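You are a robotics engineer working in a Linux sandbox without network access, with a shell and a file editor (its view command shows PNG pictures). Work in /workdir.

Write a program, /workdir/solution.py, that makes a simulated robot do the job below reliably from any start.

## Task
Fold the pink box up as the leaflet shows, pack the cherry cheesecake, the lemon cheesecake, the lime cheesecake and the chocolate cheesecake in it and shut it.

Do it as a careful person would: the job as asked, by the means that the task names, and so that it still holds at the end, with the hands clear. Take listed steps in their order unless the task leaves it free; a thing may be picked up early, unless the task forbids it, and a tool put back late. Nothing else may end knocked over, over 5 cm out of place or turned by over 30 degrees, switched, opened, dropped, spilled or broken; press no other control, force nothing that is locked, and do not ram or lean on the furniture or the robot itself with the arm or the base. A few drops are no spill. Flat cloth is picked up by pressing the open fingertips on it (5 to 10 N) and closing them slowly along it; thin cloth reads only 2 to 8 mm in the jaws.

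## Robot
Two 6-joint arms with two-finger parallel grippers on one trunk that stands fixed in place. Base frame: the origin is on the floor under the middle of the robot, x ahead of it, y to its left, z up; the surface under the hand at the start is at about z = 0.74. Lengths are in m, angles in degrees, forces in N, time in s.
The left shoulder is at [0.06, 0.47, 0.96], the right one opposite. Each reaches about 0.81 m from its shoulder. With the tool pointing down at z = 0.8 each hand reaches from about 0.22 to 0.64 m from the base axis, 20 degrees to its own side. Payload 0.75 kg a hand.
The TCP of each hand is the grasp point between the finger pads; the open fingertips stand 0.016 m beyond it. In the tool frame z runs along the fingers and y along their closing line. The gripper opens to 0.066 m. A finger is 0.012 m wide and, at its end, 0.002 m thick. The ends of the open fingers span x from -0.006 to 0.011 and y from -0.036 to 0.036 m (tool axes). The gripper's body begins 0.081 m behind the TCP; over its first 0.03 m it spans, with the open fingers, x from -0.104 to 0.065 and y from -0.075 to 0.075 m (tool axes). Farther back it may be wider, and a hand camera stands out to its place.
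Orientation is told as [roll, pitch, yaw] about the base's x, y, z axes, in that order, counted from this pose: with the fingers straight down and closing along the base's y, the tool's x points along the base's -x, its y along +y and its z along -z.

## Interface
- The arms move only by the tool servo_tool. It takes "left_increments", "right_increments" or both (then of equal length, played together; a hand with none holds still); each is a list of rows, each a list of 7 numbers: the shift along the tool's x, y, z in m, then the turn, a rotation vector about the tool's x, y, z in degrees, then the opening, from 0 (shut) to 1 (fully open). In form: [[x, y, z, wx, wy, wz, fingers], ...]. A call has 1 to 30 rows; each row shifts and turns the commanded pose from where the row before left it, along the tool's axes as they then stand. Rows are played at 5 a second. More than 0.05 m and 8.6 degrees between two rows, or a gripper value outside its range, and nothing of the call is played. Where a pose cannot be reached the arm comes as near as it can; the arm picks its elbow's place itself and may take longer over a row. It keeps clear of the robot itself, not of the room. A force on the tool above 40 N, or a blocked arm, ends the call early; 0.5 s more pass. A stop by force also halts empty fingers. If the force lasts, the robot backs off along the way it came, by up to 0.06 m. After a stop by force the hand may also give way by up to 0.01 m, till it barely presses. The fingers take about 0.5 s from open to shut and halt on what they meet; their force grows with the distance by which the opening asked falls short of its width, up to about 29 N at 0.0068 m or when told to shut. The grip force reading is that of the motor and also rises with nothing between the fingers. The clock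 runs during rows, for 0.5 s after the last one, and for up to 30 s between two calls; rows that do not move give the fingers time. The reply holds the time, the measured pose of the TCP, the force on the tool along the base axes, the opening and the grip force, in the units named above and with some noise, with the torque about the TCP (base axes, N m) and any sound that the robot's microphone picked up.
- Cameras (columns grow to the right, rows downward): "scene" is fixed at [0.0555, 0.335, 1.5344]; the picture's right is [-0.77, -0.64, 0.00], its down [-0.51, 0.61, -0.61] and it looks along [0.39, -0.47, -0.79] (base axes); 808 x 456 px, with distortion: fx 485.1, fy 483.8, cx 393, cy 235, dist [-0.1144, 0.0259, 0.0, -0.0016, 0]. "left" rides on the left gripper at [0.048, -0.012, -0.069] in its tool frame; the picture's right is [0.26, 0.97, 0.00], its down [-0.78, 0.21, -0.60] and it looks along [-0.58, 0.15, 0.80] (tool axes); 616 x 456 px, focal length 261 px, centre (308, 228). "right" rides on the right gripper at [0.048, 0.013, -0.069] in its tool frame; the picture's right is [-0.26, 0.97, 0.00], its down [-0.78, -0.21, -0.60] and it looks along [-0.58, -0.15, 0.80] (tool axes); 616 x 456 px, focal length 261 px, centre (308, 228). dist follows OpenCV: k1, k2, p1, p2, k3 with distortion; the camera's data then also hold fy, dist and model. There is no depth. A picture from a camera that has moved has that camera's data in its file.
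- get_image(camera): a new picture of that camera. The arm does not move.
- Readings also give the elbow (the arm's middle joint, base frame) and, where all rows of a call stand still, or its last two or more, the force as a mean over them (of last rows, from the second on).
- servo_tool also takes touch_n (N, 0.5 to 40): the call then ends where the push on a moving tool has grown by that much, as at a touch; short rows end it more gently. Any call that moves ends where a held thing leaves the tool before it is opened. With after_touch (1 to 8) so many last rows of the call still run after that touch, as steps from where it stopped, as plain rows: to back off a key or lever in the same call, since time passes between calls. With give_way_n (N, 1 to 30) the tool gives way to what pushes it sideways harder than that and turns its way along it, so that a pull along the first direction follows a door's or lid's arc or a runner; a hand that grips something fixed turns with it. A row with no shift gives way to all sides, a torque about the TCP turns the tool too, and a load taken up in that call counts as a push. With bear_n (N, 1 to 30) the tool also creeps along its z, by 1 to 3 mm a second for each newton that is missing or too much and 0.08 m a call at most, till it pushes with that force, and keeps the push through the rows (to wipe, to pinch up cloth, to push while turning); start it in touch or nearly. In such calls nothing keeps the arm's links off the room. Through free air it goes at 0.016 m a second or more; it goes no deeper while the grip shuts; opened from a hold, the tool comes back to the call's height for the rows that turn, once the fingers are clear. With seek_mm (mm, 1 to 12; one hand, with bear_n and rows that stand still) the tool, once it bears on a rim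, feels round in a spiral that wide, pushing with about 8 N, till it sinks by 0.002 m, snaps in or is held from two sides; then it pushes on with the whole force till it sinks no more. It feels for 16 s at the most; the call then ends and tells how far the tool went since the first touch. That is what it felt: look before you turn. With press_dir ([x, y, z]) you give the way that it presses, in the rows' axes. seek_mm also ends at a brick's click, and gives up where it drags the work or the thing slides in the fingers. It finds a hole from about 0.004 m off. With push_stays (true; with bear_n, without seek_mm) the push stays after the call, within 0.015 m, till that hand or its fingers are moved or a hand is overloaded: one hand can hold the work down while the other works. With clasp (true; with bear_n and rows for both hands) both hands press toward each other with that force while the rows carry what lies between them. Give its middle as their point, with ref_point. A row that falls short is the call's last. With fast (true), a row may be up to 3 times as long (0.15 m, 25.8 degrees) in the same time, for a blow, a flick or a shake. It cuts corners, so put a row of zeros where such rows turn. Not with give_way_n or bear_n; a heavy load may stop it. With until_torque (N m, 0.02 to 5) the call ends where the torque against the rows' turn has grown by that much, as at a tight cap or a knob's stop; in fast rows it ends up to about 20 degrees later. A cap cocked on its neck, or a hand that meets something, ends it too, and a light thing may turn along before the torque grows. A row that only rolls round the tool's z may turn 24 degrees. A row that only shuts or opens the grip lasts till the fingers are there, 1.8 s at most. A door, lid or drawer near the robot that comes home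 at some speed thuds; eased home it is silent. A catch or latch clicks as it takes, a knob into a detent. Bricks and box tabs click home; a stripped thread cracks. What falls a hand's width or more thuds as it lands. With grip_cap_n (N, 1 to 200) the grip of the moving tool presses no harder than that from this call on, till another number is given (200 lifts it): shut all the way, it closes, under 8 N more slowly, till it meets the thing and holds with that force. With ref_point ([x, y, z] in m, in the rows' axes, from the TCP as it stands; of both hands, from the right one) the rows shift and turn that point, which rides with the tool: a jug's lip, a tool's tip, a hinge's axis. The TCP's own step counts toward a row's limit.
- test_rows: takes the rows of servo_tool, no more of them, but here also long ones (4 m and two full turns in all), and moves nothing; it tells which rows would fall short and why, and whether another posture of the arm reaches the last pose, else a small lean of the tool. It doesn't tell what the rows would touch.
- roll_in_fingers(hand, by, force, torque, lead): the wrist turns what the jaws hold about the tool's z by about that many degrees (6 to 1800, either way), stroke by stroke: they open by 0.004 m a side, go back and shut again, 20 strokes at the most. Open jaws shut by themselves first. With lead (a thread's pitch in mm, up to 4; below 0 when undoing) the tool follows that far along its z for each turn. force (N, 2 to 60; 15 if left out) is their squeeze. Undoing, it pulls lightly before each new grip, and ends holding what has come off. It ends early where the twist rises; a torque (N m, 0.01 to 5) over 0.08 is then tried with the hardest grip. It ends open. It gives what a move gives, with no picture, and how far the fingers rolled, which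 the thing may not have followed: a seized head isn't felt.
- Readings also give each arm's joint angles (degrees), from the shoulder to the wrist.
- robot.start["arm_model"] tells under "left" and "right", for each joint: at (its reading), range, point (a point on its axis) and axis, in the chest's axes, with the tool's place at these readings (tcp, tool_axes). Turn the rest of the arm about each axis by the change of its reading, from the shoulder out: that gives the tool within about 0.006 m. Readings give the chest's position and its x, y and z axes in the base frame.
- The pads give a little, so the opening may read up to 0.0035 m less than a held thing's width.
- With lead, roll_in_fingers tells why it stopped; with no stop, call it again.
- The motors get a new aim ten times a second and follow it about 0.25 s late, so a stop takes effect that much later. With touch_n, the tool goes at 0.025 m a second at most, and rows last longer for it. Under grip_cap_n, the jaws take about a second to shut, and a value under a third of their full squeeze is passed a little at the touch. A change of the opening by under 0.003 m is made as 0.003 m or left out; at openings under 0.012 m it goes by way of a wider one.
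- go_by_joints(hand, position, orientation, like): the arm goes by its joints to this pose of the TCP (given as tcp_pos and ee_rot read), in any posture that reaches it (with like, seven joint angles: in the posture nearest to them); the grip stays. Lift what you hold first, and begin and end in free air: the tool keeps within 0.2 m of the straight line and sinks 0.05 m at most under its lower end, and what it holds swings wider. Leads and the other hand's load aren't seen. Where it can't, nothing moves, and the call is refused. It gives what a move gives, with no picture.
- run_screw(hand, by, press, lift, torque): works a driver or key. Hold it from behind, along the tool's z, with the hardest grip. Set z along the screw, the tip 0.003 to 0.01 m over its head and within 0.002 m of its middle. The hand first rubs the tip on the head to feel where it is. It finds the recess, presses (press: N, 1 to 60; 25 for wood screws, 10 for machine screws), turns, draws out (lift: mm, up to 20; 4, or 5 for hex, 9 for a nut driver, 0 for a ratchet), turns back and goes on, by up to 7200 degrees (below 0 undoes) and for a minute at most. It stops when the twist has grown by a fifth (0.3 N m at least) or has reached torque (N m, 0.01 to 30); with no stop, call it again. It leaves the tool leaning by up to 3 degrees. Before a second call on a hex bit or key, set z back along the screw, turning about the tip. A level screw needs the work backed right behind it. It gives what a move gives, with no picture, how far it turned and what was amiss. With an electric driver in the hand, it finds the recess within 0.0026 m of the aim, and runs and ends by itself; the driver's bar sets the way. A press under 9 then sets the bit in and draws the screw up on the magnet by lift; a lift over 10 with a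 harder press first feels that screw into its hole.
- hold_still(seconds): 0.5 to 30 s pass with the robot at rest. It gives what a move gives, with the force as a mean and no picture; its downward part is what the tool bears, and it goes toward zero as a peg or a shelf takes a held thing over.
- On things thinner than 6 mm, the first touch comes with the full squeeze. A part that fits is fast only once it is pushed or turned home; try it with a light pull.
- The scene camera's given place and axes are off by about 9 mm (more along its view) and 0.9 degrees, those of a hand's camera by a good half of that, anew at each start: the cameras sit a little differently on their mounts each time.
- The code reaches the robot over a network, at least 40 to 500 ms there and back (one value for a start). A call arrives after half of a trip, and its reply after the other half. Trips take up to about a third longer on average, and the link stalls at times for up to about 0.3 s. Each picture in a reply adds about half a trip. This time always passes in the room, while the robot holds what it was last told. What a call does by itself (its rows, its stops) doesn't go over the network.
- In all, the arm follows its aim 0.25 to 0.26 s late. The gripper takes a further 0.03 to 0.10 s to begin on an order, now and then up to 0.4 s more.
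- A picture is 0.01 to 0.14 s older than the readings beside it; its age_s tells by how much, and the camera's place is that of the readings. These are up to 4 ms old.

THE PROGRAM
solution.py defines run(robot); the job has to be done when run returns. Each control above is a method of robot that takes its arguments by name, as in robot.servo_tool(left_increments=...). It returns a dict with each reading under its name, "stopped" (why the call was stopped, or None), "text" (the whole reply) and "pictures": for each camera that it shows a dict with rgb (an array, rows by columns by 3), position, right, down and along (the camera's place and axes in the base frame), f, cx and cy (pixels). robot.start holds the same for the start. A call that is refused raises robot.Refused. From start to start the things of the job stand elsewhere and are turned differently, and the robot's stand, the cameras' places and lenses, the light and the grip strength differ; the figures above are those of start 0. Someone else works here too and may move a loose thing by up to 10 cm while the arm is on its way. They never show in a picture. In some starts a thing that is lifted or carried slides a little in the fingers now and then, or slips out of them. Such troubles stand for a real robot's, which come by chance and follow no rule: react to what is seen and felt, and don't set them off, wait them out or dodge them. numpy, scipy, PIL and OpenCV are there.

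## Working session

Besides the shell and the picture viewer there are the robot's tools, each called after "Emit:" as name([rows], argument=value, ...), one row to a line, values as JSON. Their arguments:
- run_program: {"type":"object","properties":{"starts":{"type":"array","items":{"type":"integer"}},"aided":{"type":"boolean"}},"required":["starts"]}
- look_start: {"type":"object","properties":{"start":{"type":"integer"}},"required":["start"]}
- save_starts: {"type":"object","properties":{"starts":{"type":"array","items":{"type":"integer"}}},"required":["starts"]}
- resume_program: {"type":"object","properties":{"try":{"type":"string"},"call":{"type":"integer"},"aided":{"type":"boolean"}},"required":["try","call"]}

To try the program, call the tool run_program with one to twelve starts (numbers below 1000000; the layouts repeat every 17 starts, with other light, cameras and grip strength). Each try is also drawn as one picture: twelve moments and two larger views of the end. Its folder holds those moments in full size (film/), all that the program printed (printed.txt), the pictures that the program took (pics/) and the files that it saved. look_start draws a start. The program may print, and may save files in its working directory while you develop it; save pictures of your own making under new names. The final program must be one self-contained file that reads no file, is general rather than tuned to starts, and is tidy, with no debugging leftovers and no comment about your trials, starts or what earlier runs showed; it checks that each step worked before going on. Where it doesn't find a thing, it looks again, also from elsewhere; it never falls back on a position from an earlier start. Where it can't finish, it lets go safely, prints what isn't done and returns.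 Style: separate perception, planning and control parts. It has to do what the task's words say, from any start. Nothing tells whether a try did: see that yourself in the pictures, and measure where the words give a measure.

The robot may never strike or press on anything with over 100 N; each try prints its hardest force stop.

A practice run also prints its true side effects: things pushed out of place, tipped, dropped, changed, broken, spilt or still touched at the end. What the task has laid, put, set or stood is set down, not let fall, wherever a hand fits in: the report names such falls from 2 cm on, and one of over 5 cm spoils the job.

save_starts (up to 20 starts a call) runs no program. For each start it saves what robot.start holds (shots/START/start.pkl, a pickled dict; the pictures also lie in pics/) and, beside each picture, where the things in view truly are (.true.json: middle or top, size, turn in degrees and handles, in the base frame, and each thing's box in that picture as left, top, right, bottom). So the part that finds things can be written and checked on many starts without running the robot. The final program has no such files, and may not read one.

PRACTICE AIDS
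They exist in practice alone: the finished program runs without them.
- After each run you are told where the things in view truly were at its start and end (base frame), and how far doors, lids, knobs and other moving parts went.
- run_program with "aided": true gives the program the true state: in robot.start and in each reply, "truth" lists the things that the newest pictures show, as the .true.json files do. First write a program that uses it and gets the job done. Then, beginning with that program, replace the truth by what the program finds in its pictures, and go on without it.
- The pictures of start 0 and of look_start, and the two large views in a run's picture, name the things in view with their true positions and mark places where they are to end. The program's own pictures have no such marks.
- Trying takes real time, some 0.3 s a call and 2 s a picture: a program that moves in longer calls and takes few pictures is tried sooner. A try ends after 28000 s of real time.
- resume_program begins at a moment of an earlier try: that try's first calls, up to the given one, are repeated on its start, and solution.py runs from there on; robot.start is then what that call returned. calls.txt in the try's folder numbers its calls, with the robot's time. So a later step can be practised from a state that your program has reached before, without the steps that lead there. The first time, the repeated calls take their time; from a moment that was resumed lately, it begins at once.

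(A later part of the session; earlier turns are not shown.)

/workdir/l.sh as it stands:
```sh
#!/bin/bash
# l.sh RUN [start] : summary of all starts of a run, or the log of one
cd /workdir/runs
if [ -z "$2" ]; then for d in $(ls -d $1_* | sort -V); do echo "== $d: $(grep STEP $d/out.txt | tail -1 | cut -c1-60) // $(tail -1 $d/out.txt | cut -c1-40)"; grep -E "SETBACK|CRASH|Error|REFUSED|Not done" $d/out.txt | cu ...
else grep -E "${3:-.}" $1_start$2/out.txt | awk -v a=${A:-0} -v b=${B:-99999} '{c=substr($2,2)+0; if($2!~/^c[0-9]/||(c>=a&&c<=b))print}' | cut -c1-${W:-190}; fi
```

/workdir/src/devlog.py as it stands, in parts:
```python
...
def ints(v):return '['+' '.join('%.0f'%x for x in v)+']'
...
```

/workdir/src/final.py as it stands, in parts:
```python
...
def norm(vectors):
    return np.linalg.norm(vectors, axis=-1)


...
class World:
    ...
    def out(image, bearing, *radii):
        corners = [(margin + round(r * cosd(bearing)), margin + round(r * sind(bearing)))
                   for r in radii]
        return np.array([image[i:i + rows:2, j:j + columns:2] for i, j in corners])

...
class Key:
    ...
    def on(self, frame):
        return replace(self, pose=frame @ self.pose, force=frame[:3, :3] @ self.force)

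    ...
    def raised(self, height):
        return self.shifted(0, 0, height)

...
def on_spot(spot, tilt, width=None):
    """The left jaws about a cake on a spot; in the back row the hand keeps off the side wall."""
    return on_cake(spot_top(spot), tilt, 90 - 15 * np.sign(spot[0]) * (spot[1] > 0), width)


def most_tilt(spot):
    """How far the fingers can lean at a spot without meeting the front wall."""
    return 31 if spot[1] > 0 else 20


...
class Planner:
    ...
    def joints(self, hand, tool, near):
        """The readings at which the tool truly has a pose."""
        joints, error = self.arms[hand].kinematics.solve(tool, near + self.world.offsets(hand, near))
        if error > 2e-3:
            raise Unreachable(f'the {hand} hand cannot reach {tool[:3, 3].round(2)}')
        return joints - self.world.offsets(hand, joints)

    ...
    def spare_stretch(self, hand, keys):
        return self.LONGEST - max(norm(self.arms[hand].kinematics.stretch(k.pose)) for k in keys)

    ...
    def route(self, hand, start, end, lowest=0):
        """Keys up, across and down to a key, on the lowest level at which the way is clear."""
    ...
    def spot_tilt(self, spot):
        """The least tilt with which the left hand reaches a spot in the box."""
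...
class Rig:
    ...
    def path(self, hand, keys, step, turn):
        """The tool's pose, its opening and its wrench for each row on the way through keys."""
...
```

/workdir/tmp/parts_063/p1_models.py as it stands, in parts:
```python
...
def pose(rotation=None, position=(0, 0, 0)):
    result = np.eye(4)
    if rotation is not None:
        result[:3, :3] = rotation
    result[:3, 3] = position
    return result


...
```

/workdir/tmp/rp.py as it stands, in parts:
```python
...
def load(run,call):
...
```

```bash
cd /workdir; A=440 B=602 W=200 ./l.sh 066 35 "cake |cakes|inhand|FAKE|SETB|set_down|grasp|!|STEP" | grep -v probe | cut -c1-200 | head -70
```

```text
1210 c445     m search_cakes.go_to_view.travel l tip [24 -225 264] err [-2 -1 -1] F [-4 7 1] w66.0 sq0
1210 c446   see pack.search_cakes l ok 53/66 s0.000 c463 0.3s E[358 -120 186] sR92 sL91 bR92 bL93 fR90 fL85 wR96 wL96 F90 T71 I102 B16 L11 P57 | T[362 -122 186] OFF T82 bL90
1210 c446   cakes cho[592 80 774] lim[520 83 765] lem[440 86 764] che[383 70 767] board [478 84 -4] | T che[384 69 762] lem[440 85 762] lim[520 82 762] cho[600 79 762]
1210 c446 FAKE cake shift
1214 c448   see pack.take_cake.see_cake l ok 141/147 s0.000 c1233 0.3s E[358 -122 186] sR92 sL90 bR91 bL93 fR90 fL84 wR96 wL96 F90 T77 I102 B16 L11 P57 | T[362 -122 186] OFF T82
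1214 c448   cake cherry None | T che[384 69 762] lem[440 85 762] lim[520 82 762] cho[600 79 762]
1214 c448 SETBACK pack the cherry cheesecake : the cake is not where it was seen @ pack:2515 take_cake:2532
1214 c448 PRINT pack the cherry cheesecake: the cake is not where it was seen
1237 c458     m grip_front.grasp.set_jaws l tip [1 -77 18] err [1 -2 -4] F [4 -9 1] w9.8 sq4
1277 c474     m search_cakes.go_to_view.travel l tip [4 -197 268] err [-1 2 3] F [-1 2 -1] w66.0 sq0
1277 c475   see pack.search_cakes l ok 93/101 s0.001 c960 0.2s E[327 -98 183] sR90 sL90 bR91 bL92 fR90 fL84 wR95 wL96 F89 T76 I102 B15 L10 P54 | T[331 -95 183] OFF T85 I94
1277 c475   cakes cho[592 75 775] lim[515 78 774] lem[439 81 764] che[380 66 774] board [478 84 -4] | T che[384 69 762] lem[440 85 762] lim[520 82 762] cho[600 79 762]
1281 c477   see pack.take_cake.see_cake l ok 55/57 s0.000 c1313 0.2s E[327 -98 183] sR90 sL90 bR91 bL92 fR90 fL84 wR95 wL96 F89 T76 I102 B15 L10 P54 | T[331 -95 183] OFF T85 I94
1281 c477   cake cherry [380 66 773] | T che[384 69 762] lem[440 85 762] lim[520 82 762] cho[600 79 762]
1287 c482   see pack.take_cake.see_cake l ok 36/39 s0.000 c715 0.2s E[327 -98 183] sR90 sL89 bR91 bL92 fR90 fL84 wR95 wL96 F89 T77 I102 B15 L10 P54 | T[331 -95 183] OFF T85
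1287 c482   cake cherry [380 67 773] | T che[384 69 762] lem[440 85 762] lim[520 82 762] cho[600 79 762]
1290 c483     m pack.take_cake l tip [-65 -158 25] err [-3 3 9] F [-0 -0 11] w66.0 sq0
1294 c484     m take_cake.grasp.set_jaws l tip [-58 -161 11] err [3 0 -6] F [0 1 7] w41.6 sq4
1296 c485     m pack.take_cake l tip [-61 -159 62] err [1 2 0] F [0 1 -3] w39.6 sq2
1299 c487   inhand [1 -4 -1] share 0.20 [295 -78 819] | T che[298 -76 815] lem[449 84 760] lim[521 82 762] cho[601 79 762]
1305 c490     m pack.place_cake.set_down l tip [29 -23 4] err [1 -1 -3] F [0 -1 3] w39.6 sq2
1308 c492     m pack.place_cake.set_down l tip [29 -23 4] err [1 -0 -3] F [-1 3 3] w51.4 sq0
1311 c494     m pack.place_cake.set_down l tip [27 -19 84] err [-1 4 2] F [-0 -1 -3] w51.6 sq0
1311 c496   see pack.see_cake l ok 149/162 s0.014 c6842 0.3s E[327 -98 183] sR89 sL89 bR90 bL90 fR90 fL84 wR94 wL95 F89 T77 I102 B15 L10 P55 | T[331 -95 183] OFF T85 I94
1311 c496   cake cherry [295 -79 766] | T che[300 -77 755] lem[449 84 760] lim[521 82 762] cho[601 79 762]
1311 c496 STEP pack the lemon cheesecake 13:06:02 cpu 109
1319 c500   see pack.take_cake.see_cake l ok 16/17 s0.000 c891 0.2s E[327 -98 183] sR90 sL90 bR90 bL90 fR90 fL84 wR95 wL96 F89 T77 I102 B15 L10 P55 | T[331 -95 183] OFF T85
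1319 c500   cake lemon [445 82 770] | T che[300 -77 755] lem[449 84 760] lim[521 82 762] cho[601 79 762]
1322 c503   see pack.take_cake.see_cake l ok 7/7 s0.000 c349 0.1s E[327 -98 183] sR90 sL90 bR90 bL90 fR90 fL84 wR95 wL96 F89 T77 I102 B15 L10 P55 | T[331 -95 183] OFF T85
1322 c503   cake lemon [445 82 771] | T che[300 -77 755] lem[449 84 760] lim[521 82 762] cho[601 79 762]
1325 c504     m pack.take_cake l tip [-129 -175 14] err [-0 -2 0] F [0 1 2] w65.6 sq0
1328 c505     m take_cake.grasp.set_jaws l tip [-128 -176 12] err [-0 -3 -2] F [3 -3 3] w41.8 sq2
1330 c506     m pack.take_cake l tip [-129 -175 57] err [-1 -2 -2] F [1 -1 -3] w40.6 sq2
1334 c508   inhand [-3 -1 3] share 0.23 [351 -71 829] | T che[300 -77 755] lem[361 -71 818] lim[521 82 762] cho[601 79 762]
1342 c513     m pack.place_cake.set_down l tip [-27 -22 6] err [1 0 -1] F [-0 0 2] w40.6 sq2
1345 c515     m pack.place_cake.set_down l tip [-27 -21 4] err [1 1 -2] F [-2 2 3] w51.6 sq0
1348 c517     m pack.place_cake.set_down l tip [-26 -20 85] err [2 2 2] F [-1 2 -2] w51.6 sq0
1348 c519   see pack.see_cake l ok 116/123 s0.084 c4336 0.2s E[326 -99 183] sR89 sL89 bR90 bL90 fR90 fL84 wR95 wL96 F89 T78 I103 B15 L10 P55 | T[330 -95 184] OFF T85 I94
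1348 c519   cake lemon [352 -78 763] | T che[296 -77 755] lem[356 -75 753] lim[521 82 762] cho[601 79 762]
1348 c519 STEP pack the lime cheesecake 13:07:00 cpu 112
1352 c521 FAKE cake shift
1357 c523   see pack.take_cake.see_cake l BAD 0/0 s0.000 c0 0.1s E[326 -99 183] sR90 sL90 bR91 bL90 fR90 fL84 wR95 wL96 F89 T78 I103 B15 L10 P55 | T[330 -95 184] OFF T85
1357 c523   cake lime None | T che[296 -77 755] lem[356 -75 753] lim[521 82 762] cho[601 79 762]
1357 c523 SETBACK pack the lime cheesecake : the cake is not where it was seen @ pack:2515 take_cake:2532
1357 c523 PRINT pack the lime cheesecake: the cake is not where it was seen
1368 c529 FAKE shift 89 mm at 175 deg
1372 c531 SETBACK pack the lime cheesecake : the box is not as it was last seen @ pack:2506 press_front:2381 aim:2004 glance:1997
1416 c549     m search_cakes.go_to_view.travel l tip [3 -199 267] err [-2 0 2] F [-1 1 -2] w65.6 sq0
1416 c550   see pack.search_cakes l ok 92/99 s0.000 c772 0.2s E[327 -98 183] sR90 sL89 bR91 bL90 fR90 fL84 wR94 wL96 F89 T77 I103 B16 L9 P56 | T[330 -95 184] OFF T85
1416 c550   cakes cho[595 75 774] lim[522 78 764] board [478 84 -4] | T che[296 -77 755] lim[521 82 762] cho[601 79 762]
1422 c552   see pack.take_cake.see_cake l BAD 0/0 s0.000 c0 0.1s E[327 -98 183] sR90 sL89 bR91 bL90 fR90 fL84 wR94 wL96 F89 T77 I103 B16 L9 P56 | T[330 -95 184] OFF T85
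1422 c552   cake lime [517 80 772] | T che[296 -77 755] lim[521 82 762] cho[601 79 762]
1428 c557   see pack.take_cake.see_cake l BAD 0/0 s0.000 c0 0.1s E[327 -98 183] sR90 sL89 bR91 bL90 fR90 fL84 wR94 wL96 F89 T77 I103 B16 L9 P56 | T[330 -95 184] OFF T85
1428 c557   cake lime [517 80 773] | T che[296 -77 755] lim[521 82 762] cho[601 79 762]
1430 c558     m pack.take_cake l tip [-199 -167 13] err [2 -0 -3] F [-1 0 2] w65.6 sq0
1434 c559     m take_cake.grasp.set_jaws l tip [-200 -167 13] err [1 -1 -4] F [-1 -0 5] w42.4 sq2
1435 c560     m pack.take_cake l tip [-202 -165 61] err [-1 1 0] F [1 -1 -3] w41.2 sq2
1440 c562   inhand [-1 2 3] share 0.13 [298 -130 827] | T che[296 -77 755] lem[356 -75 753] lim[303 -133 817] cho[600 78 762]
1448 c567     m pack.place_cake.set_down l tip [29 35 7] err [0 -0 0] F [1 -2 1] w41.2 sq2
1450 c569     m pack.place_cake.set_down l tip [28 34 6] err [-0 -1 -1] F [1 -3 2] w52.2 sq0
1453 c571     m pack.place_cake.set_down l tip [29 35 83] err [0 0 -0] F [-1 -1 -2] w52.2 sq0
1453 c573   see pack.see_cake l ok 147/161 s0.078 c4905 0.2s E[326 -97 183] sR89 sL89 bR90 bL89 fR90 fL84 wR95 wL96 F89 T77 I103 B16 L8 P56 | T[330 -95 184] OFF T85
1453 c573   cake lime [298 -134 766] | T che[296 -77 755] lim[303 -133 755] cho[600 78 762]
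1453 c573 STEP pack the chocolate cheesecake 13:09:41 cpu 122
1463 c577   see pack.take_cake.see_cake l BAD 0/0 s0.000 c0 0.1s E[326 -97 183] sR90 sL90 bR91 bL89 fR90 fL84 wR95 wL96 F89 T76 I103 B16 L9 P56 | T[330 -95 184] OFF T85
1463 c577   cake chocolate [596 76 773] | T che[296 -77 755] lim[303 -133 755] cho[600 78 762]
1468 c581   see pack.take_cake.see_cake l BAD 0/0 s0.000 c0 0.1s E[326 -97 183] sR90 sL90 bR91 bL89 fR90 fL84 wR95 wL96 F89 T76 I103 B16 L9 P56 | T[330 -95 184] OFF T85
1468 c581   cake chocolate [596 77 772] | T che[296 -77 755] lim[303 -133 755] cho[600 78 762]
1470 c582     m pack.take_cake l tip [-281 -157 19] err [0 0 2] F [-2 2 2] w66.0 sq0
1474 c583     m take_cake.grasp.set_jaws l tip [-280 -159 14] err [1 -2 -3] F [1 -1 2] w41.2 sq2
```

```bash
cd /workdir; A=470 B=530 W=215 ./l.sh 066 114 | sed -E 's/sR[0-9]+ sL[0-9]+ bR[0-9]+ bL[0-9]+ fR[0-9]+ fL[0-9]+ //' | cut -c1-180 | grep -v probe | head -60
```

```text
1093 c470   see shut.swing_lid.inspect r ok 107/117 s0.001 c1270 0.2s E[326 -98 183] wR95 wL95 F89 T75 I102 B15 L9 P54 | T[326 -94 183] OFF T85 I94
1096 c471     m shut.swing_lid.travel r tip [-0 292 124] err [-0 0 1] F [-1 0 2] w65.9 sq0
1098 c472     m shut.swing_lid r tip [-4 249 25] err [-4 2 2] F [-3 -0 -1] w65.9 sq0
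1104 c473     m shut.swing_lid r tip [1 63 174] err [1 -0 -0] F [3 3 0] w65.9 sq0
1108 c474     m shut.swing_lid r tip [2 21 74] err [2 -1 -3] F [3 3 3] w65.9 sq0
1109 c475     m inspect.go_to_view.travel l tip [-2 -135 186] err [-2 0 6] F [-3 4 -1] w65.9 sq0
1109 c476   see shut.inspect l ok 101/104 s0.000 c999 0.9s E[326 -98 183] wR95 wL95 F89 T75 I102 B91 L70 P54 | T[326 -95 183] OFF T85
1114 c477     m shut.tuck.travel l tip [-0 -81 139] err [-0 1 5] F [-1 0 2] w27.9 sq0
1114 c478   see tuck.aim.glance l ok 48/55 s0.000 c1869 0.2s E[326 -98 183] wR95 wL95 F89 T75 I102 B91 L70 P54 | T[326 -94 183] OFF T85
1116 c479     m shut.tuck.approach l tip [0 -68 119] err [0 3 3] F [1 -3 2] w27.9 sq0
1117 c480     m shut.tuck.approach l tip [0 -70 117] err [0 1 1] F [-1 1 2] w27.9 sq0
1118 c481     m shut.tuck l tip [-0 -60 109] err [-0 2 2] F [2 -5 2] w27.9 sq0
1121 c482     m shut.tuck.approach r tip [-0 95 33] err [-0 -2 -2] F [3 1 2] w65.9 sq0
1122 c483     m shut.tuck.approach r tip [1 97 32] err [1 -0 -3] F [-4 -2 -3] w65.9 sq0
1123 c484     m shut.tuck.approach r tip [1 97 32] err [1 -0 -2] F [-4 -2 -2] w65.9 sq0
1124 c485     m shut.tuck.approach r tip [1 98 34] err [1 0 -1] F [-3 -1 -4] w65.9 sq0
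1126 c486     m shut.tuck r tip [-1 85 35] err [-1 -2 0] F [4 4 2] w65.9 sq0
1128 c487     m shut.tuck l tip [-2 -46 100] err [-2 2 3] F [2 -7 3] w28.6 sq1
1128 c487     m shut.tuck r tip [-2 86 34] err [-2 -2 -1] F [3 5 1] w65.9 sq0
1128 c487 SETBACK shut the box : FAKE mid tuck @ shut:2632 tuck:2608
1128 c487 PRINT shut the box: FAKE mid tuck
1130 c488     m recover.let_go l tip [-0 -90 137] err [-0 -0 -3] F [-3 5 -3] w44.5 sq0
1133 c489     m recover.let_go r tip [1 130 75] err [1 0 -2] F [-3 -1 -3] w65.9 sq0
1136 c490     m shut.go_to_view.travel r tip [1 304 262] err [1 4 2] F [0 -1 -3] w65.9 sq0
1140 c491     m inspect.go_to_view.travel l tip [-2 -135 180] err [-2 0 0] F [-1 0 -3] w65.5 sq0
1140 c492   see shut.check_front.inspect l ok 196/232 s0.002 c2152 2.7s E[325 -80 183] wR92 wL92 F90 T75 I102 B68 L18 P78 | T[325 -76 183] OFF T85 I94 P59 L42
1144 c493     m shut.go_to_view.travel l tip [-2 -135 179] err [-2 -0 -1] F [-3 5 -0] w65.5 sq0
1147 c494     m shut.swing_lid.travel r tip [1 146 159] err [1 -2 0] F [-1 0 2] w65.9 sq0
1150 c495     m shut.swing_lid r tip [-1 48 161] err [-1 -0 0] F [3 3 0] w65.9 sq0
1154 c496     m shut.swing_lid r tip [-5 20 89] err [-5 -2 12] F [5 9 17] w65.9 sq0
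1156 c497     m inspect.go_to_view.travel l tip [-2 -136 181] err [-2 -1 1] F [-2 3 -1] w65.5 sq0
1156 c498   see shut.inspect l ok 128/191 s0.058 c1659 6.2s E[329 -34 182] wR95 wL99 F102 T75 I102 B81 L50 P58 | T[327 -29 181] OFF L58 B74 bR99 bL99 wR91 wL92 T85
1166 c499     m shut.tuck.travel l tip [-0 -81 134] err [-0 2 2] F [-1 0 2] w27.5 sq0
1166 c500   see tuck.aim.glance l BAD 51/123 s0.262 c996 0.5s E[329 -34 182] wR95 wL99 F102 T75 I102 B81 L50 P58 | T[327 -29 181] OFF L58 B77 bL98 wR91 T85 wL92 F89 I94
1166 c500 SETBACK shut the box : the box is not as it was last seen @ shut:2632 tuck:2601 aim:2004 glance:1997
1166 c500 PRINT shut the box: the box is not as it was last seen
1169 c501     m recover.let_go l tip [0 -125 173] err [0 1 -1] F [-3 4 -2] w43.5 sq0
1171 c502     m recover.let_go r tip [5 95 129] err [1 0 -2] F [-4 -3 -1] w65.9 sq0
1175 c503     m shut.go_to_view.travel r tip [1 299 260] err [1 -1 -0] F [-0 -0 -3] w65.9 sq0
1178 c504     m inspect.go_to_view.travel l tip [-2 -136 181] err [-2 -1 1] F [2 -3 -1] w65.5 sq0
1178 c505   see shut.check_front.inspect l ok 237/257 s0.001 c1836 3.1s E[327 -32 182] wR90 wL89 F89 T75 I102 B43 L53 P47 | T[327 -28 182] OFF T85 I94 P58 L42
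1183 c506     m shut.go_to_view.travel l tip [-1 -134 180] err [-1 1 0] F [-4 4 -0] w65.5 sq0
1186 c507     m shut.swing_lid.travel r tip [-1 146 114] err [-1 -1 1] F [4 2 1] w65.9 sq0
1189 c508     m shut.swing_lid r tip [-2 18 100] err [-2 -0 0] F [3 5 1] w65.9 sq0
1192 c509     m shut.swing_lid r tip [1 21 77] err [1 -0 -0] F [3 4 3] w65.9 sq0
1193 c510     m inspect.go_to_view.travel l tip [1 -135 182] err [1 0 2] F [-3 4 1] w65.5 sq0
1193 c511   see shut.inspect l ok 96/103 s0.000 c970 1.0s E[327 -32 182] wR90 wL89 F89 T75 I102 B87 L72 P47 | T[327 -28 182] OFF P58 T85
1198 c512     m shut.tuck.travel l tip [-1 -81 139] err [-1 -1 1] F [-1 -1 3] w27.5 sq0
1198 c513   see tuck.aim.glance l ok 40/52 s0.000 c1811 0.2s E[329 -33 182] wR90 wL89 F89 T75 I102 B86 L73 P48 | T[327 -28 182] OFF P58 T85
1200 c514     m shut.tuck.approach l tip [-2 -71 119] err [-2 0 1] F [2 -3 2] w27.5 sq0
1201 c515     m shut.tuck l tip [-1 -63 111] err [-1 0 1] F [2 -3 1] w27.5 sq0
1204 c516     m shut.tuck.approach r tip [-2 96 35] err [-2 -1 1] F [3 2 2] w65.9 sq0
1205 c517     m shut.tuck.approach r tip [0 97 33] err [0 -0 -2] F [-3 -1 -2] w65.9 sq0
1207 c518     m shut.tuck r tip [-2 86 36] err [-2 -2 2] F [2 3 1] w65.9 sq0
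1209 c519     m shut.tuck l tip [-2 -48 99] err [-2 -0 3] F [2 -7 3] w28.1 sq2
1209 c519     m shut.tuck r tip [-2 85 36] err [-2 -2 1] F [2 6 1] w65.9 sq0
1211 c520     m shut.tuck l tip [-2 -53 72] err [-2 1 3] F [-1 -2 3] w28.3 sq2
1214 c521     m shut.tuck l tip [-0 -60 70] err [-0 0 -1] F [3 -5 2] w32.5 sq0
1219 c522     m shut.tuck l tip [1 -61 54] err [1 0 3] F [4 -5 20] w33.0 sq1
1222 c523     m shut.tuck l tip [1 -61 101] err [1 1 -0] F [-0 0 -3] w32.3 sq0
```

```bash
cd /workdir; A=84 B=97 W=200 ./l.sh 066 44 | cut -c1-200; A=482 B=500 W=200 ./l.sh 066 44 | sed -E 's/sR[0-9]+ sL[0-9]+ bR[0-9]+ bL[0-9]+ fR[0-9]+ fL[0-9]+ //' | cut -c1-170
```

```text
 208 c84     m crease_up.pinch.travel r tip [101 0 28] err [-0 0 2] F [-1 -1 2] w66.1 sq0
 208 c85   see crease_up.pinch.glance r ok 98/106 s0.000 c7686 0.1s E[403 -216 182] sL83 | T[402 -214 183]
 209 c86     m pinch.stand.approach r tip [100 0 9] err [-1 0 1] F [-0 -1 2] w66.1 sq0
 210 c87     m pinch.stand.approach r tip [102 1 8] err [0 1 -1] F [1 1 3] w66.1 sq0
 211 c88     m pinch.stand.approach r tip [103 0 7] err [1 0 -1] F [-0 -1 -1] w66.1 sq0
 212 c89     m pinch.stand.approach r tip [102 -0 8] err [-0 -0 -0] F [-2 -2 -4] w66.1 sq0
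 213 c90     m crease_up.pinch.stand r tip [102 0 2] err [1 0 0] F [1 1 13] w65.8 sq0
 215 c91     m crease_up.pinch.lift_edge r tip [102 1 1] err [-0 0 -0] F [0 -0 24] w65.8 sq0
 216 c92   ! pinch.lift_edge.play stopped in row 5 (right hand): the force on the tool passed its limit at 40 N (the readings are from after the stop); the commanded pose is now the measured one
 218 c94     m crease_up.pinch.lift_edge r tip [102 0 2] err [-0 -0 0] F [4 4 2] w61.8 sq0
 221 c95     m crease_up.pinch.unpinch r tip [102 -1 70] err [-1 -2 2] F [1 -0 -4] w65.8 sq0
 221 c95 SETBACK raise the two sides : stopped in row 5 (right hand): the force on the tool passed its limit at 40 N (the readings are from after the stop); the commanded pose is now the measured one 
 221 c95 PRINT raise the two sides: stopped in row 5 (right hand): the force on the tool passed its limit at 40 N (the readings are from after the stop); the commanded pose is now the measured one
 223 c96     m recover.let_go r tip [103 -0 129] err [1 -1 1] F [-0 -0 -4] w65.8 sq0
 225 c97     m recover.travel l tip [29 -404 193] err [-1 2 3] F [-0 -0 -1] w66.1 sq0
1142 c482   see pack.see_cake l ok 136/143 s0.023 c4979 0.2s E[326 -120 190] wR93 wL94 F89 T74 I102 B15 L10 P54 | T[326 -116 190] OFF T86
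1142 c482   cake cherry [361 -153 765] | T che[361 -149 755] lem[443 85 762] lim[370 53 762] cho[296 22 762]
1142 c482 STEP pack the lemon cheesecake 13:02:04 cpu 136
1142 c482   station ('pack',) [325 -119 190] 1 2.6s
1148 c483     m inspect.go_to_view.travel l tip [-1 -136 180] err [-1 -1 -0] F [-2 6 -1] w65.8 sq0
1148 c484   see pack.check_front.inspect l ok 200/217 s0.000 c1733 0.4s E[326 -120 190] wR94 wL95 F89 T74 I102 B15 L10 P54 | T[326 -116 190] OFF T86 I93
1152 c485     m pack.take_cake.travel l tip [-156 -171 74] err [-0 1 4] F [-0 1 3] w65.8 sq0
1152 c486   see pack.take_cake.see_cake l ok 32/39 s0.004 c646 0.2s E[326 -121 190] wR94 wL95 F89 T74 I102 B15 L10 P54 | T[326 -116 190] OFF T86
1152 c486   cake lemon [445 82 772] | T che[361 -149 755] lem[443 85 762] lim[370 53 762] cho[296 22 762]
1153 c487     m pack.take_cake.approach l tip [-155 -174 45] err [1 0 0] F [-1 2 2] w65.8 sq0
1153 c488   see pack.take_cake.see_cake l ok 4/4 s0.028 c370 0.1s E[326 -121 190] wR94 wL95 F89 T73 I102 B15 L10 P54 | T[326 -116 190] OFF T86
1153 c488   cake lemon [440 84 773] | T che[361 -149 755] lem[443 85 762] lim[370 53 762] cho[296 22 762]
1155 c489     m pack.take_cake l tip [-152 -179 17] err [-0 -1 -1] F [-1 2 1] w65.8 sq0
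1159 c490     m take_cake.grasp.set_jaws l tip [-151 -179 17] err [1 -1 -2] F [-1 1 3] w41.8 sq2
1162 c491     m pack.take_cake l tip [-149 -178 58] err [3 -0 -5] F [-2 4 -4] w41.2 sq4
1162 c491 FAKE drop
1168 c493     m pack.place_cake.travel l tip [-150 -180 59] err [2 -2 -4] F [-2 3 -3] w0.0 sq4
1168 c493 SETBACK pack the lemon cheesecake : the left hand cannot reach [0.4  0.02 0.88] @ pack:2516 place_cake:2547 travel:1908 move:1869 path:1833 joints:1434
1168 c493 PRINT pack the lemon cheesecake: the left hand cannot reach [0.4  0.02 0.88]
1171 c494     m recover.let_go l tip [-123 -216 97] err [2 0 -3] F [-2 4 -4] w15.9 sq0
1173 c495     m recover.travel l tip [-91 -298 193] err [-1 1 3] F [0 1 -3] w66.1 sq0
1175 c496     m inspect.go_to_view.travel r tip [1 299 259] err [1 -1 -1] F [-5 2 1] w66.1 sq0
1175 c497   see recover.inspect r ok 129/134 s0.000 c1357 0.2s E[325 -120 190] wR94 wL95 F89 T73 I102 B14 L9 P52 | T[326 -116 190] OFF P56 T86
1175 c497   station ('pack',) [325 -119 190] 1 3.0s
1181 c498     m inspect.go_to_view.travel l tip [-1 -136 180] err [-1 -1 -0] F [2 -5 -1] w66.1 sq0
1181 c499   see pack.check_front.inspect l ok 196/217 s0.000 c1733 0.4s E[326 -120 190] wR94 wL95 F89 T73 I102 B15 L9 P52 | T[326 -116 190] OFF T86 I93 P56
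1184 c500     m pack.press_front.travel l tip [-1 -74 90] err [-1 -1 -0] F [2 -9 -0] w66.1 sq0
```

```bash
cd /workdir; A=465 B=475 W=215 ./l.sh 066 111 "see" | sed -E 's/sR[0-9]+ sL[0-9]+ bR[0-9]+ bL[0-9]+ fR[0-9]+ fL[0-9]+ //' | cut -c1-180; ls runs/066_start44/job* | tail -8; cd tmp; cat > q14.py <<'EOF'
from rp import *
d='/workdir/runs/066_start44'
job=pickle.load(open(glob.glob(d+'/job_c0493*')[0],'rb'))[0];w=job.world;P=job.planner;rig=job.rig
print(job.spots,np.degrees(w.arms['left'].joints).round(),np.degrees(w.arms['left'].kinematics.low).round(),np.degrees(w.arms['left'].kinematics.high).round())
g=rig.goal['left'];print('tilt',np.degrees(np.arccos(-g.pose[2,2])),g.tip)
for spot in job.spots:
    least=P.spot_tilt(spot);tilt=np.degrees(np.arccos(-g.pose[2,2]))
    key=on_spot(spot,max(least,min(tilt,most_tilt(spot))),0).raised(65).on(w.box)
    keys=P.route('left',g,key,73);print(spot,least)
    q=w.arms['left'].aim
    for k in keys:
        q=P.joints('left',k.pose,q);print('  ',k.pose[:3,3].round(3),np.degrees(q).round(),'%.0f'%(1e3*P.spare_stretch('left',[k])))
    try:rig.path('left',keys,30,8)
    except Setback as e:print(e)
EOF
python3 q14.py; sed -n '/def solve/,/def stretch/p' ../src/parts/p1_models.py
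```

```text
1119 c465   see shut.inspect l ok 121/125 s0.000 c969 0.8s E[325 -96 184] wR94 wL95 F89 T74 I102 B91 L68 P53 | T[320 -98 183] OFF T85
1127 c469   see shut.check_front.inspect l ok 245/275 s0.000 c1928 3.1s E[325 -94 184] wR94 wL94 F89 T74 I102 B41 L47 P45 | T[320 -96 184] OFF T85 I94 P55 L36
1143 c475   see shut.inspect l ok 125/129 s0.000 c975 1.0s E[325 -94 184] wR94 wL94 F89 T74 I102 B88 L70 P47 | T[320 -96 184] OFF P55 T85
runs/066_start44/job_c0337_t820.1_step.pkl
runs/066_start44/job_c0368_t889.9_step.pkl
runs/066_start44/job_c0434_t1054.5_step.pkl
runs/066_start44/job_c0482_t1142.3_step.pkl
runs/066_start44/job_c0493_t1167.9_recover.pkl
runs/066_start44/job_c0532_t1239.6_step.pkl
runs/066_start44/job_c0556_t1274.8_step.pkl
runs/066_start44/job_c0578_t1306.9_step.pkl
[(28, 33), (-28, -23), (28, -23)] [ 47.  32. 114.  -3. -18.  -2.] [-175. -104.    2. -175. -105. -175.] [175.  70. 178. 175. 126. 175.]
tilt 52.000000000044764 [0.4429855  0.08158501 0.80317387]
(28, 33) 31
   [0.435 0.089 0.875] [ 47.  23. 114.  -3.  -9.  -2.] 211
   [0.409 0.041 0.876] [ 53.  25. 106. -29.   2.  22.] 179
   [ 0.382 -0.008  0.877] [57. 29. 96. -2. 13. -8.] 142
   [ 0.356 -0.057  0.877] [ 61.  34.  83.   6.  25. -21.] 100
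   [ 0.33  -0.106  0.878] [ 63.  42.  67.  11.  39. -30.] 54
   [ 0.305 -0.155  0.878] [ 66.  56.  40.  14.  57. -38.] 3
   [ 0.305 -0.155  0.828] [ 66.  59.  44.  16.  51. -41.] 8
the left hand cannot reach [0.4  0.02 0.88]
(-28, -23) 16
   [0.435 0.089 0.85 ] [ 47.  26. 114.  -3. -13.  -2.] 213
   [0.414 0.044 0.851] [ 52.  28. 104. -13.   3.   5.] 173
   [ 0.392 -0.001  0.852] [56. 32. 91. -2. 20. -9.] 127
   [ 0.371 -0.046  0.853] [ 59.  40.  75.   2.  38. -17.] 74
   [ 0.349 -0.092  0.854] [ 62.  52.  49.   4.  59. -23.] 17
   [ 0.349 -0.092  0.829] [ 62.  53.  51.   4.  56. -23.] 21
(28, -23) 12
   [0.435 0.089 0.85 ] [ 47.  26. 114.  -3. -13.  -2.] 213
   [0.4   0.042 0.851] [ 53.  27. 106. -16.   2.   9.] 180
   [ 0.365 -0.005  0.852] [59. 31. 95. -3. 18. -6.] 139
   [ 0.329 -0.053  0.853] [ 63.  37.  80.  -0.  35. -12.] 89
   [ 0.294 -0.102  0.854] [ 68.  48.  58.   2.  55. -17.] 33
   [ 0.294 -0.102  0.829] [ 68.  49.  59.   2.  52. -18.] 36
    def solve(self, target, joints):
        """The joints nearest to the given ones for a tool pose, and the error that is left."""
        for _ in range(40):
            tool, jacobian = self.jacobian(joints)
            error = np.r_[target[:3, 3] - tool[:3, 3], rotvec(target[:3, :3] @ tool[:3, :3].T)]
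            if np.abs(error).max() < 1e-6:
                break
            step = np.linalg.solve(jacobian.T @ jacobian + 1e-6 * np.eye(6), jacobian.T @ error)
            step *= min(1, 0.3 / np.abs(step).max())
            joints = np.clip(joints + step, self.low, self.high)
        return joints, np.abs(error).max()


def hand_parts(hand, width):
    """Corners of the convex pieces of a gripper in its tool frame; the four finger pieces first."""
    knuckle = cuboid((-24, 29), (5, 25), [-44])
    blade = np.vstack([cuboid((-2.4, 7.4), (0, BLADE), [16]), knuckle])
    heel = np.vstack([knuckle, cuboid((-20, 25), (5, 34), [-80])])
    fingers = [(piece + [0, width / 2, 0]) * [1, side, 1]
               for piece in (blade, heel) for side in (1, -1)]
    lens = 13 if hand == 'right' else -13
    return fingers + [cuboid((-24, 28), (-75, 75), (-81, -118)),
                      cuboid((40, 65), (lens - 11, lens + 11), (-66, -88)),
                      cuboid((-108, -55), (-23, 23), (-95, -150)),
                      cuboid((-36, 26), (-26, 26), (-118, -215))]


@functools.lru_cache(maxsize=None)
def hand_shape(hand, millimetres):
    """Points along a gripper's edges, and the face planes of each of its pieces."""
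    points, faces = [], []
    for corners in hand_parts(hand, millimetres * MM):
        hull = ConvexHull(corners)
        faces.append(np.unique(hull.equations.round(6), axis=0))
        edges = {pair for face in hull.simplices for pair in itertools.combinations(sorted(face), 2)}
        for a, b in edges:
            count = int(norm(corners[a] - corners[b]) / 0.014) + 2
            points.append(np.linspace(corners[a], corners[b], count))
    return np.unique(np.vstack(points).round(5), axis=0), faces


def hand_gap(points, hand, tool, width):
    """Distance of points from a gripper."""
    local = apply(inverse(tool), points)
    faces = hand_shape(hand, round(width / MM))[1]
    return np.min([(local @ planes[:, :3].T + planes[:, 3]).max(1) for planes in faces], axis=0)


CAKE_HULL = np.array([(26 * cosd(bearing), 26 * sind(bearing), height)
                      for bearing in range(0, 360, 30) for height in (2, -CAKE_HEIGHT)]) * MM

Panel = namedtuple('Panel', 'parent hinge axis pieces')
Piece = namedtuple('Piece', 'panel normals limits corners')


def blank_panels():
    """The flat blank: each panel's parent, its hinge and its convex pieces."""
    def both_halves(half):
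        return half + [(-x, y) for x, y in half[::-1]]

    def band(*half):
        return [both_halves(list(half))]

    tabs = [[(s * 29, -182.5), (s * 30, -185.7), (s * 60, -185.7), (s * 61, -182.5)]
            for s in (1, -1)]
    panels = {
        'base': Panel(None, (0, 0), (0, 0), band((81.5, -79), (81.5, 79))),
        'front': Panel('base', (0, -79), (-1, 0), band((83, -128.3), (83, -79))),
        'top': Panel('front', (0, -128.3), (-1, 0), band((79.5, -134.8), (79.5, -128.3))),
        'inner': Panel('top', (0, -134.8), (-1, 0), band((76.5, -182.5), (79.5, -134.8)) + tabs),
        'back': Panel('base', (0, 79), (1, 0), band((81.5, 79), (81.5, 128.3))),
        'lid': Panel('back', (0, 128.3), (1, 0), band((77.1, 128.3), (77.1, 276.2))),
        'flap': Panel('lid', (0, 276.2), (1, 0), band((72, 276.2), (60.5, 317))),
    }
    wall = [(81.5, -75.75), (130.7, -75.75), (130.7, 75.75), (81.5, 75.75)]
    front_ear = [(85, -75.75), (85, -135.5), (119, -135.5), (129, -116), (129, -75.75)]
    back_ear = [(85, 75.75), (129, 75.75), (129, 114), (119, 133), (85, 133)]
    wing = [(77.1, 135.5), (85, 137), (92, 142), (103, 154), (117.5, 181), (117.5, 254),
            (77.1, 269.5)]
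    for s, end in ((1, '_r'), (-1, '_l')):
        side = 'side' + end
        panels[side] = Panel('base', (s * 81.5, 0), (0, -s), [np.multiply(wall, (s, 1))])
        panels['front_ear' + end] = Panel(side, (0, -75.75), (-1, 0),
                                          [np.multiply(front_ear, (s, 1))])
        panels['back_ear' + end] = Panel(side, (0, 75.75), (1, 0), [np.multiply(back_ear, (s, 1))])
        panels['wing' + end] = Panel('lid', (s * 77.1, 0), (0, -s), [np.multiply(wing, (s, 1))])
    return panels


class Blank:
    """The card as rigid panels on hinges. Its folds are a vector of angles, one for each panel."""

    SLOTS = [[(s * 26.5, -75), (s * 63, -75), (s * 63, -70), (s * 26.5, -70)] for s in (1, -1)]

    def __init__(self):
        self.panels = blank_panels()
        self.index = {name: i for i, name in enumerate(self.panels)}
        self.count = len(self.panels)
        self.carried_by = np.zeros((self.count, self.count))
        self.pieces, rim = [], []
        for i, panel in enumerate(self.panels.values()):
            if panel.parent:
                self.carried_by[i] = self.carried_by[self.index[panel.parent]]
                self.carried_by[i, i] = 1
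            for polygon in panel.pieces:
                corners, outward, rows = self.border(i, polygon, hole=False)
                limits = np.r_[dot(outward[:, :2], corners), CARD * MM, 0]
                self.pieces.append(Piece(i, np.vstack([outward, UP, -UP]), limits, corners))
                rim += rows
        for slot in self.SLOTS:
            rim += self.border(0, slot, hole=True)[2]
        self.rim = [np.array(column) for column in zip(*rim)]
        beside = self.rim[1] * [1, 1, 0] + self.rim[3] * 0.2 * MM + UP * CARD / 2 * MM
        self.is_cut = self.gap(self.frames(self.folds()), beside) > 0

    @staticmethod
    def border(panel, polygon, hole):
        """A polygon's corners, its edges' normals, and samples along the edges of both faces."""
        corners = np.array(polygon, float) * MM
        following = np.roll(corners, -1, axis=0)
        if np.sum(corners[:, 0] * following[:, 1] - corners[:, 1] * following[:, 0]) < 0:
            corners = corners[::-1]
        edges = np.pad(np.roll(corners, -1, axis=0) - corners, ((0, 0), (0, 1)))
        outward = np.cross(unit(edges), UP)
        rows = []
        for corner, edge, out in zip(corners, edges, outward):
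            count = max(1, int(norm(edge) / 0.004))
            for part, (height, face) in itertools.product(range(count), ((0, -1), (CARD * MM, 1))):
                point = np.r_[corner, height] + edge * (part + 0.5) / count
                rows.append((panel, point, unit(edge), -out if hole else out, face, hole))
        return corners, outward, rows

    def folds(self, start=None, **degrees):
        """A vector of folds: flat, or as given, with the named ones changed."""
        folds = np.zeros(self.count) if start is None else start.copy()
        for name, angle in degrees.items():
            folds[self.index[name]] = np.radians(angle)
        return folds

    def frames(self, folds):
        """The motion of each panel from where it lies flat, in the box frame."""
        frames = [np.eye(4)]
        for panel, fold in list(zip(self.panels.values(), folds))[1:]:
            turn = hinged(np.r_[panel.hinge, CARD / 2] * MM, np.r_[panel.axis, 0] * fold)
            frames.append(frames[self.index[panel.parent]] @ turn)
        return np.array(frames)

    def hinges(self, frames):
        """A point on each hinge, and its axis."""
        points = [apply(frame, np.r_[panel.hinge, CARD / 2] * MM)
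                  for frame, panel in zip(frames, self.panels.values())]
        axes = [frame[:3, :2] @ panel.axis for frame, panel in zip(frames, self.panels.values())]
        return np.array(points), np.array(axes)

    def frame(self, name, start=None, **degrees):
        return self.frames(self.folds(start, **degrees))[self.index[name]]

    def rim_points(self, frames):
        panel, point = self.rim[:2]
        return np.einsum('nij,nj->ni', frames[panel, :3, :3], point) + frames[panel, :3, 3]

    def cast(self, frames, eye, rays):
        """How many ray lengths from the eye each ray first meets card (inf for never)."""
        depth = np.full(len(rays), np.inf)
        for piece in self.pieces:
            normals = piece.normals @ frames[piece.panel, :3, :3].T
            slope = rays @ normals.T
            slope[np.abs(slope) < 1e-12] = 1e-12
            crossing = (piece.limits - normals @ (eye - frames[piece.panel, :3, 3])) / slope
            enters = np.where(slope < 0, crossing, 0).max(1)
            leaves = np.where(slope > 0, crossing, np.inf).min(1)
            depth = np.where((enters < leaves) & (enters < depth), enters, depth)
        return depth

    def gap(self, frames, points):
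        """Distance of points in the box frame from the card."""
        return np.min([(apply(inverse(frames[piece.panel]), points) @ piece.normals.T
                        - piece.limits).max(1) for piece in self.pieces], axis=0)


BLANK = Blank()
SET = 0.6                                    # the share of a fold, past 12 degrees, that stays


def rest_angle(folded, held=0):
    """The angle to which a crease springs back after it was folded so far for so many seconds."""
    return max(0, (SET + 0.06 * min(1, held / 30) ** 0.6) * (folded - 12))
```

```bash
cd /workdir/tmp; cat > q15.py <<'EOF'
from rp import *
for d in sorted(glob.glob('/workdir/runs/%s_start*'%sys.argv[1])):
    last={};out=[]
    for f in sorted(glob.glob(d+'/w*.pkl')):
        for t in pickle.load(open(f,'rb'))[4] or []:
            if t['name'].endswith(('cheesecake','board')):
                c=np.array(t['centre'])*1e3;n=t['name'][:4]
                if n in last and last[n][1][2]<770 and c[2]>758 and c[2]<770 and norm(c-last[n][1])>3:out.append(f'{n} c{last[n][0]}-{f[-7:-4]} {ints(c-last[n][1])}')
                if n=='cake' and n in last and norm(c-last[n][1])>3:out.append(f'board c{f[-7:-4]} {ints(c-last[n][1])}')
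                last[n]=f[-7:-4],c
    print(d[-11:],out)
EOF
python3 q15.py 066
```

```text
66_start111 []
66_start114 []
066_start35 ['cher c425-427 [24 -18 0]', 'lemo c482-487 [9 -1 -2]']
066_start36 []
066_start38 []
066_start41 []
066_start42 []
066_start44 ['choc c211-223 [-1 3 0]', 'lemo c488-497 [-4 0 0]']
```

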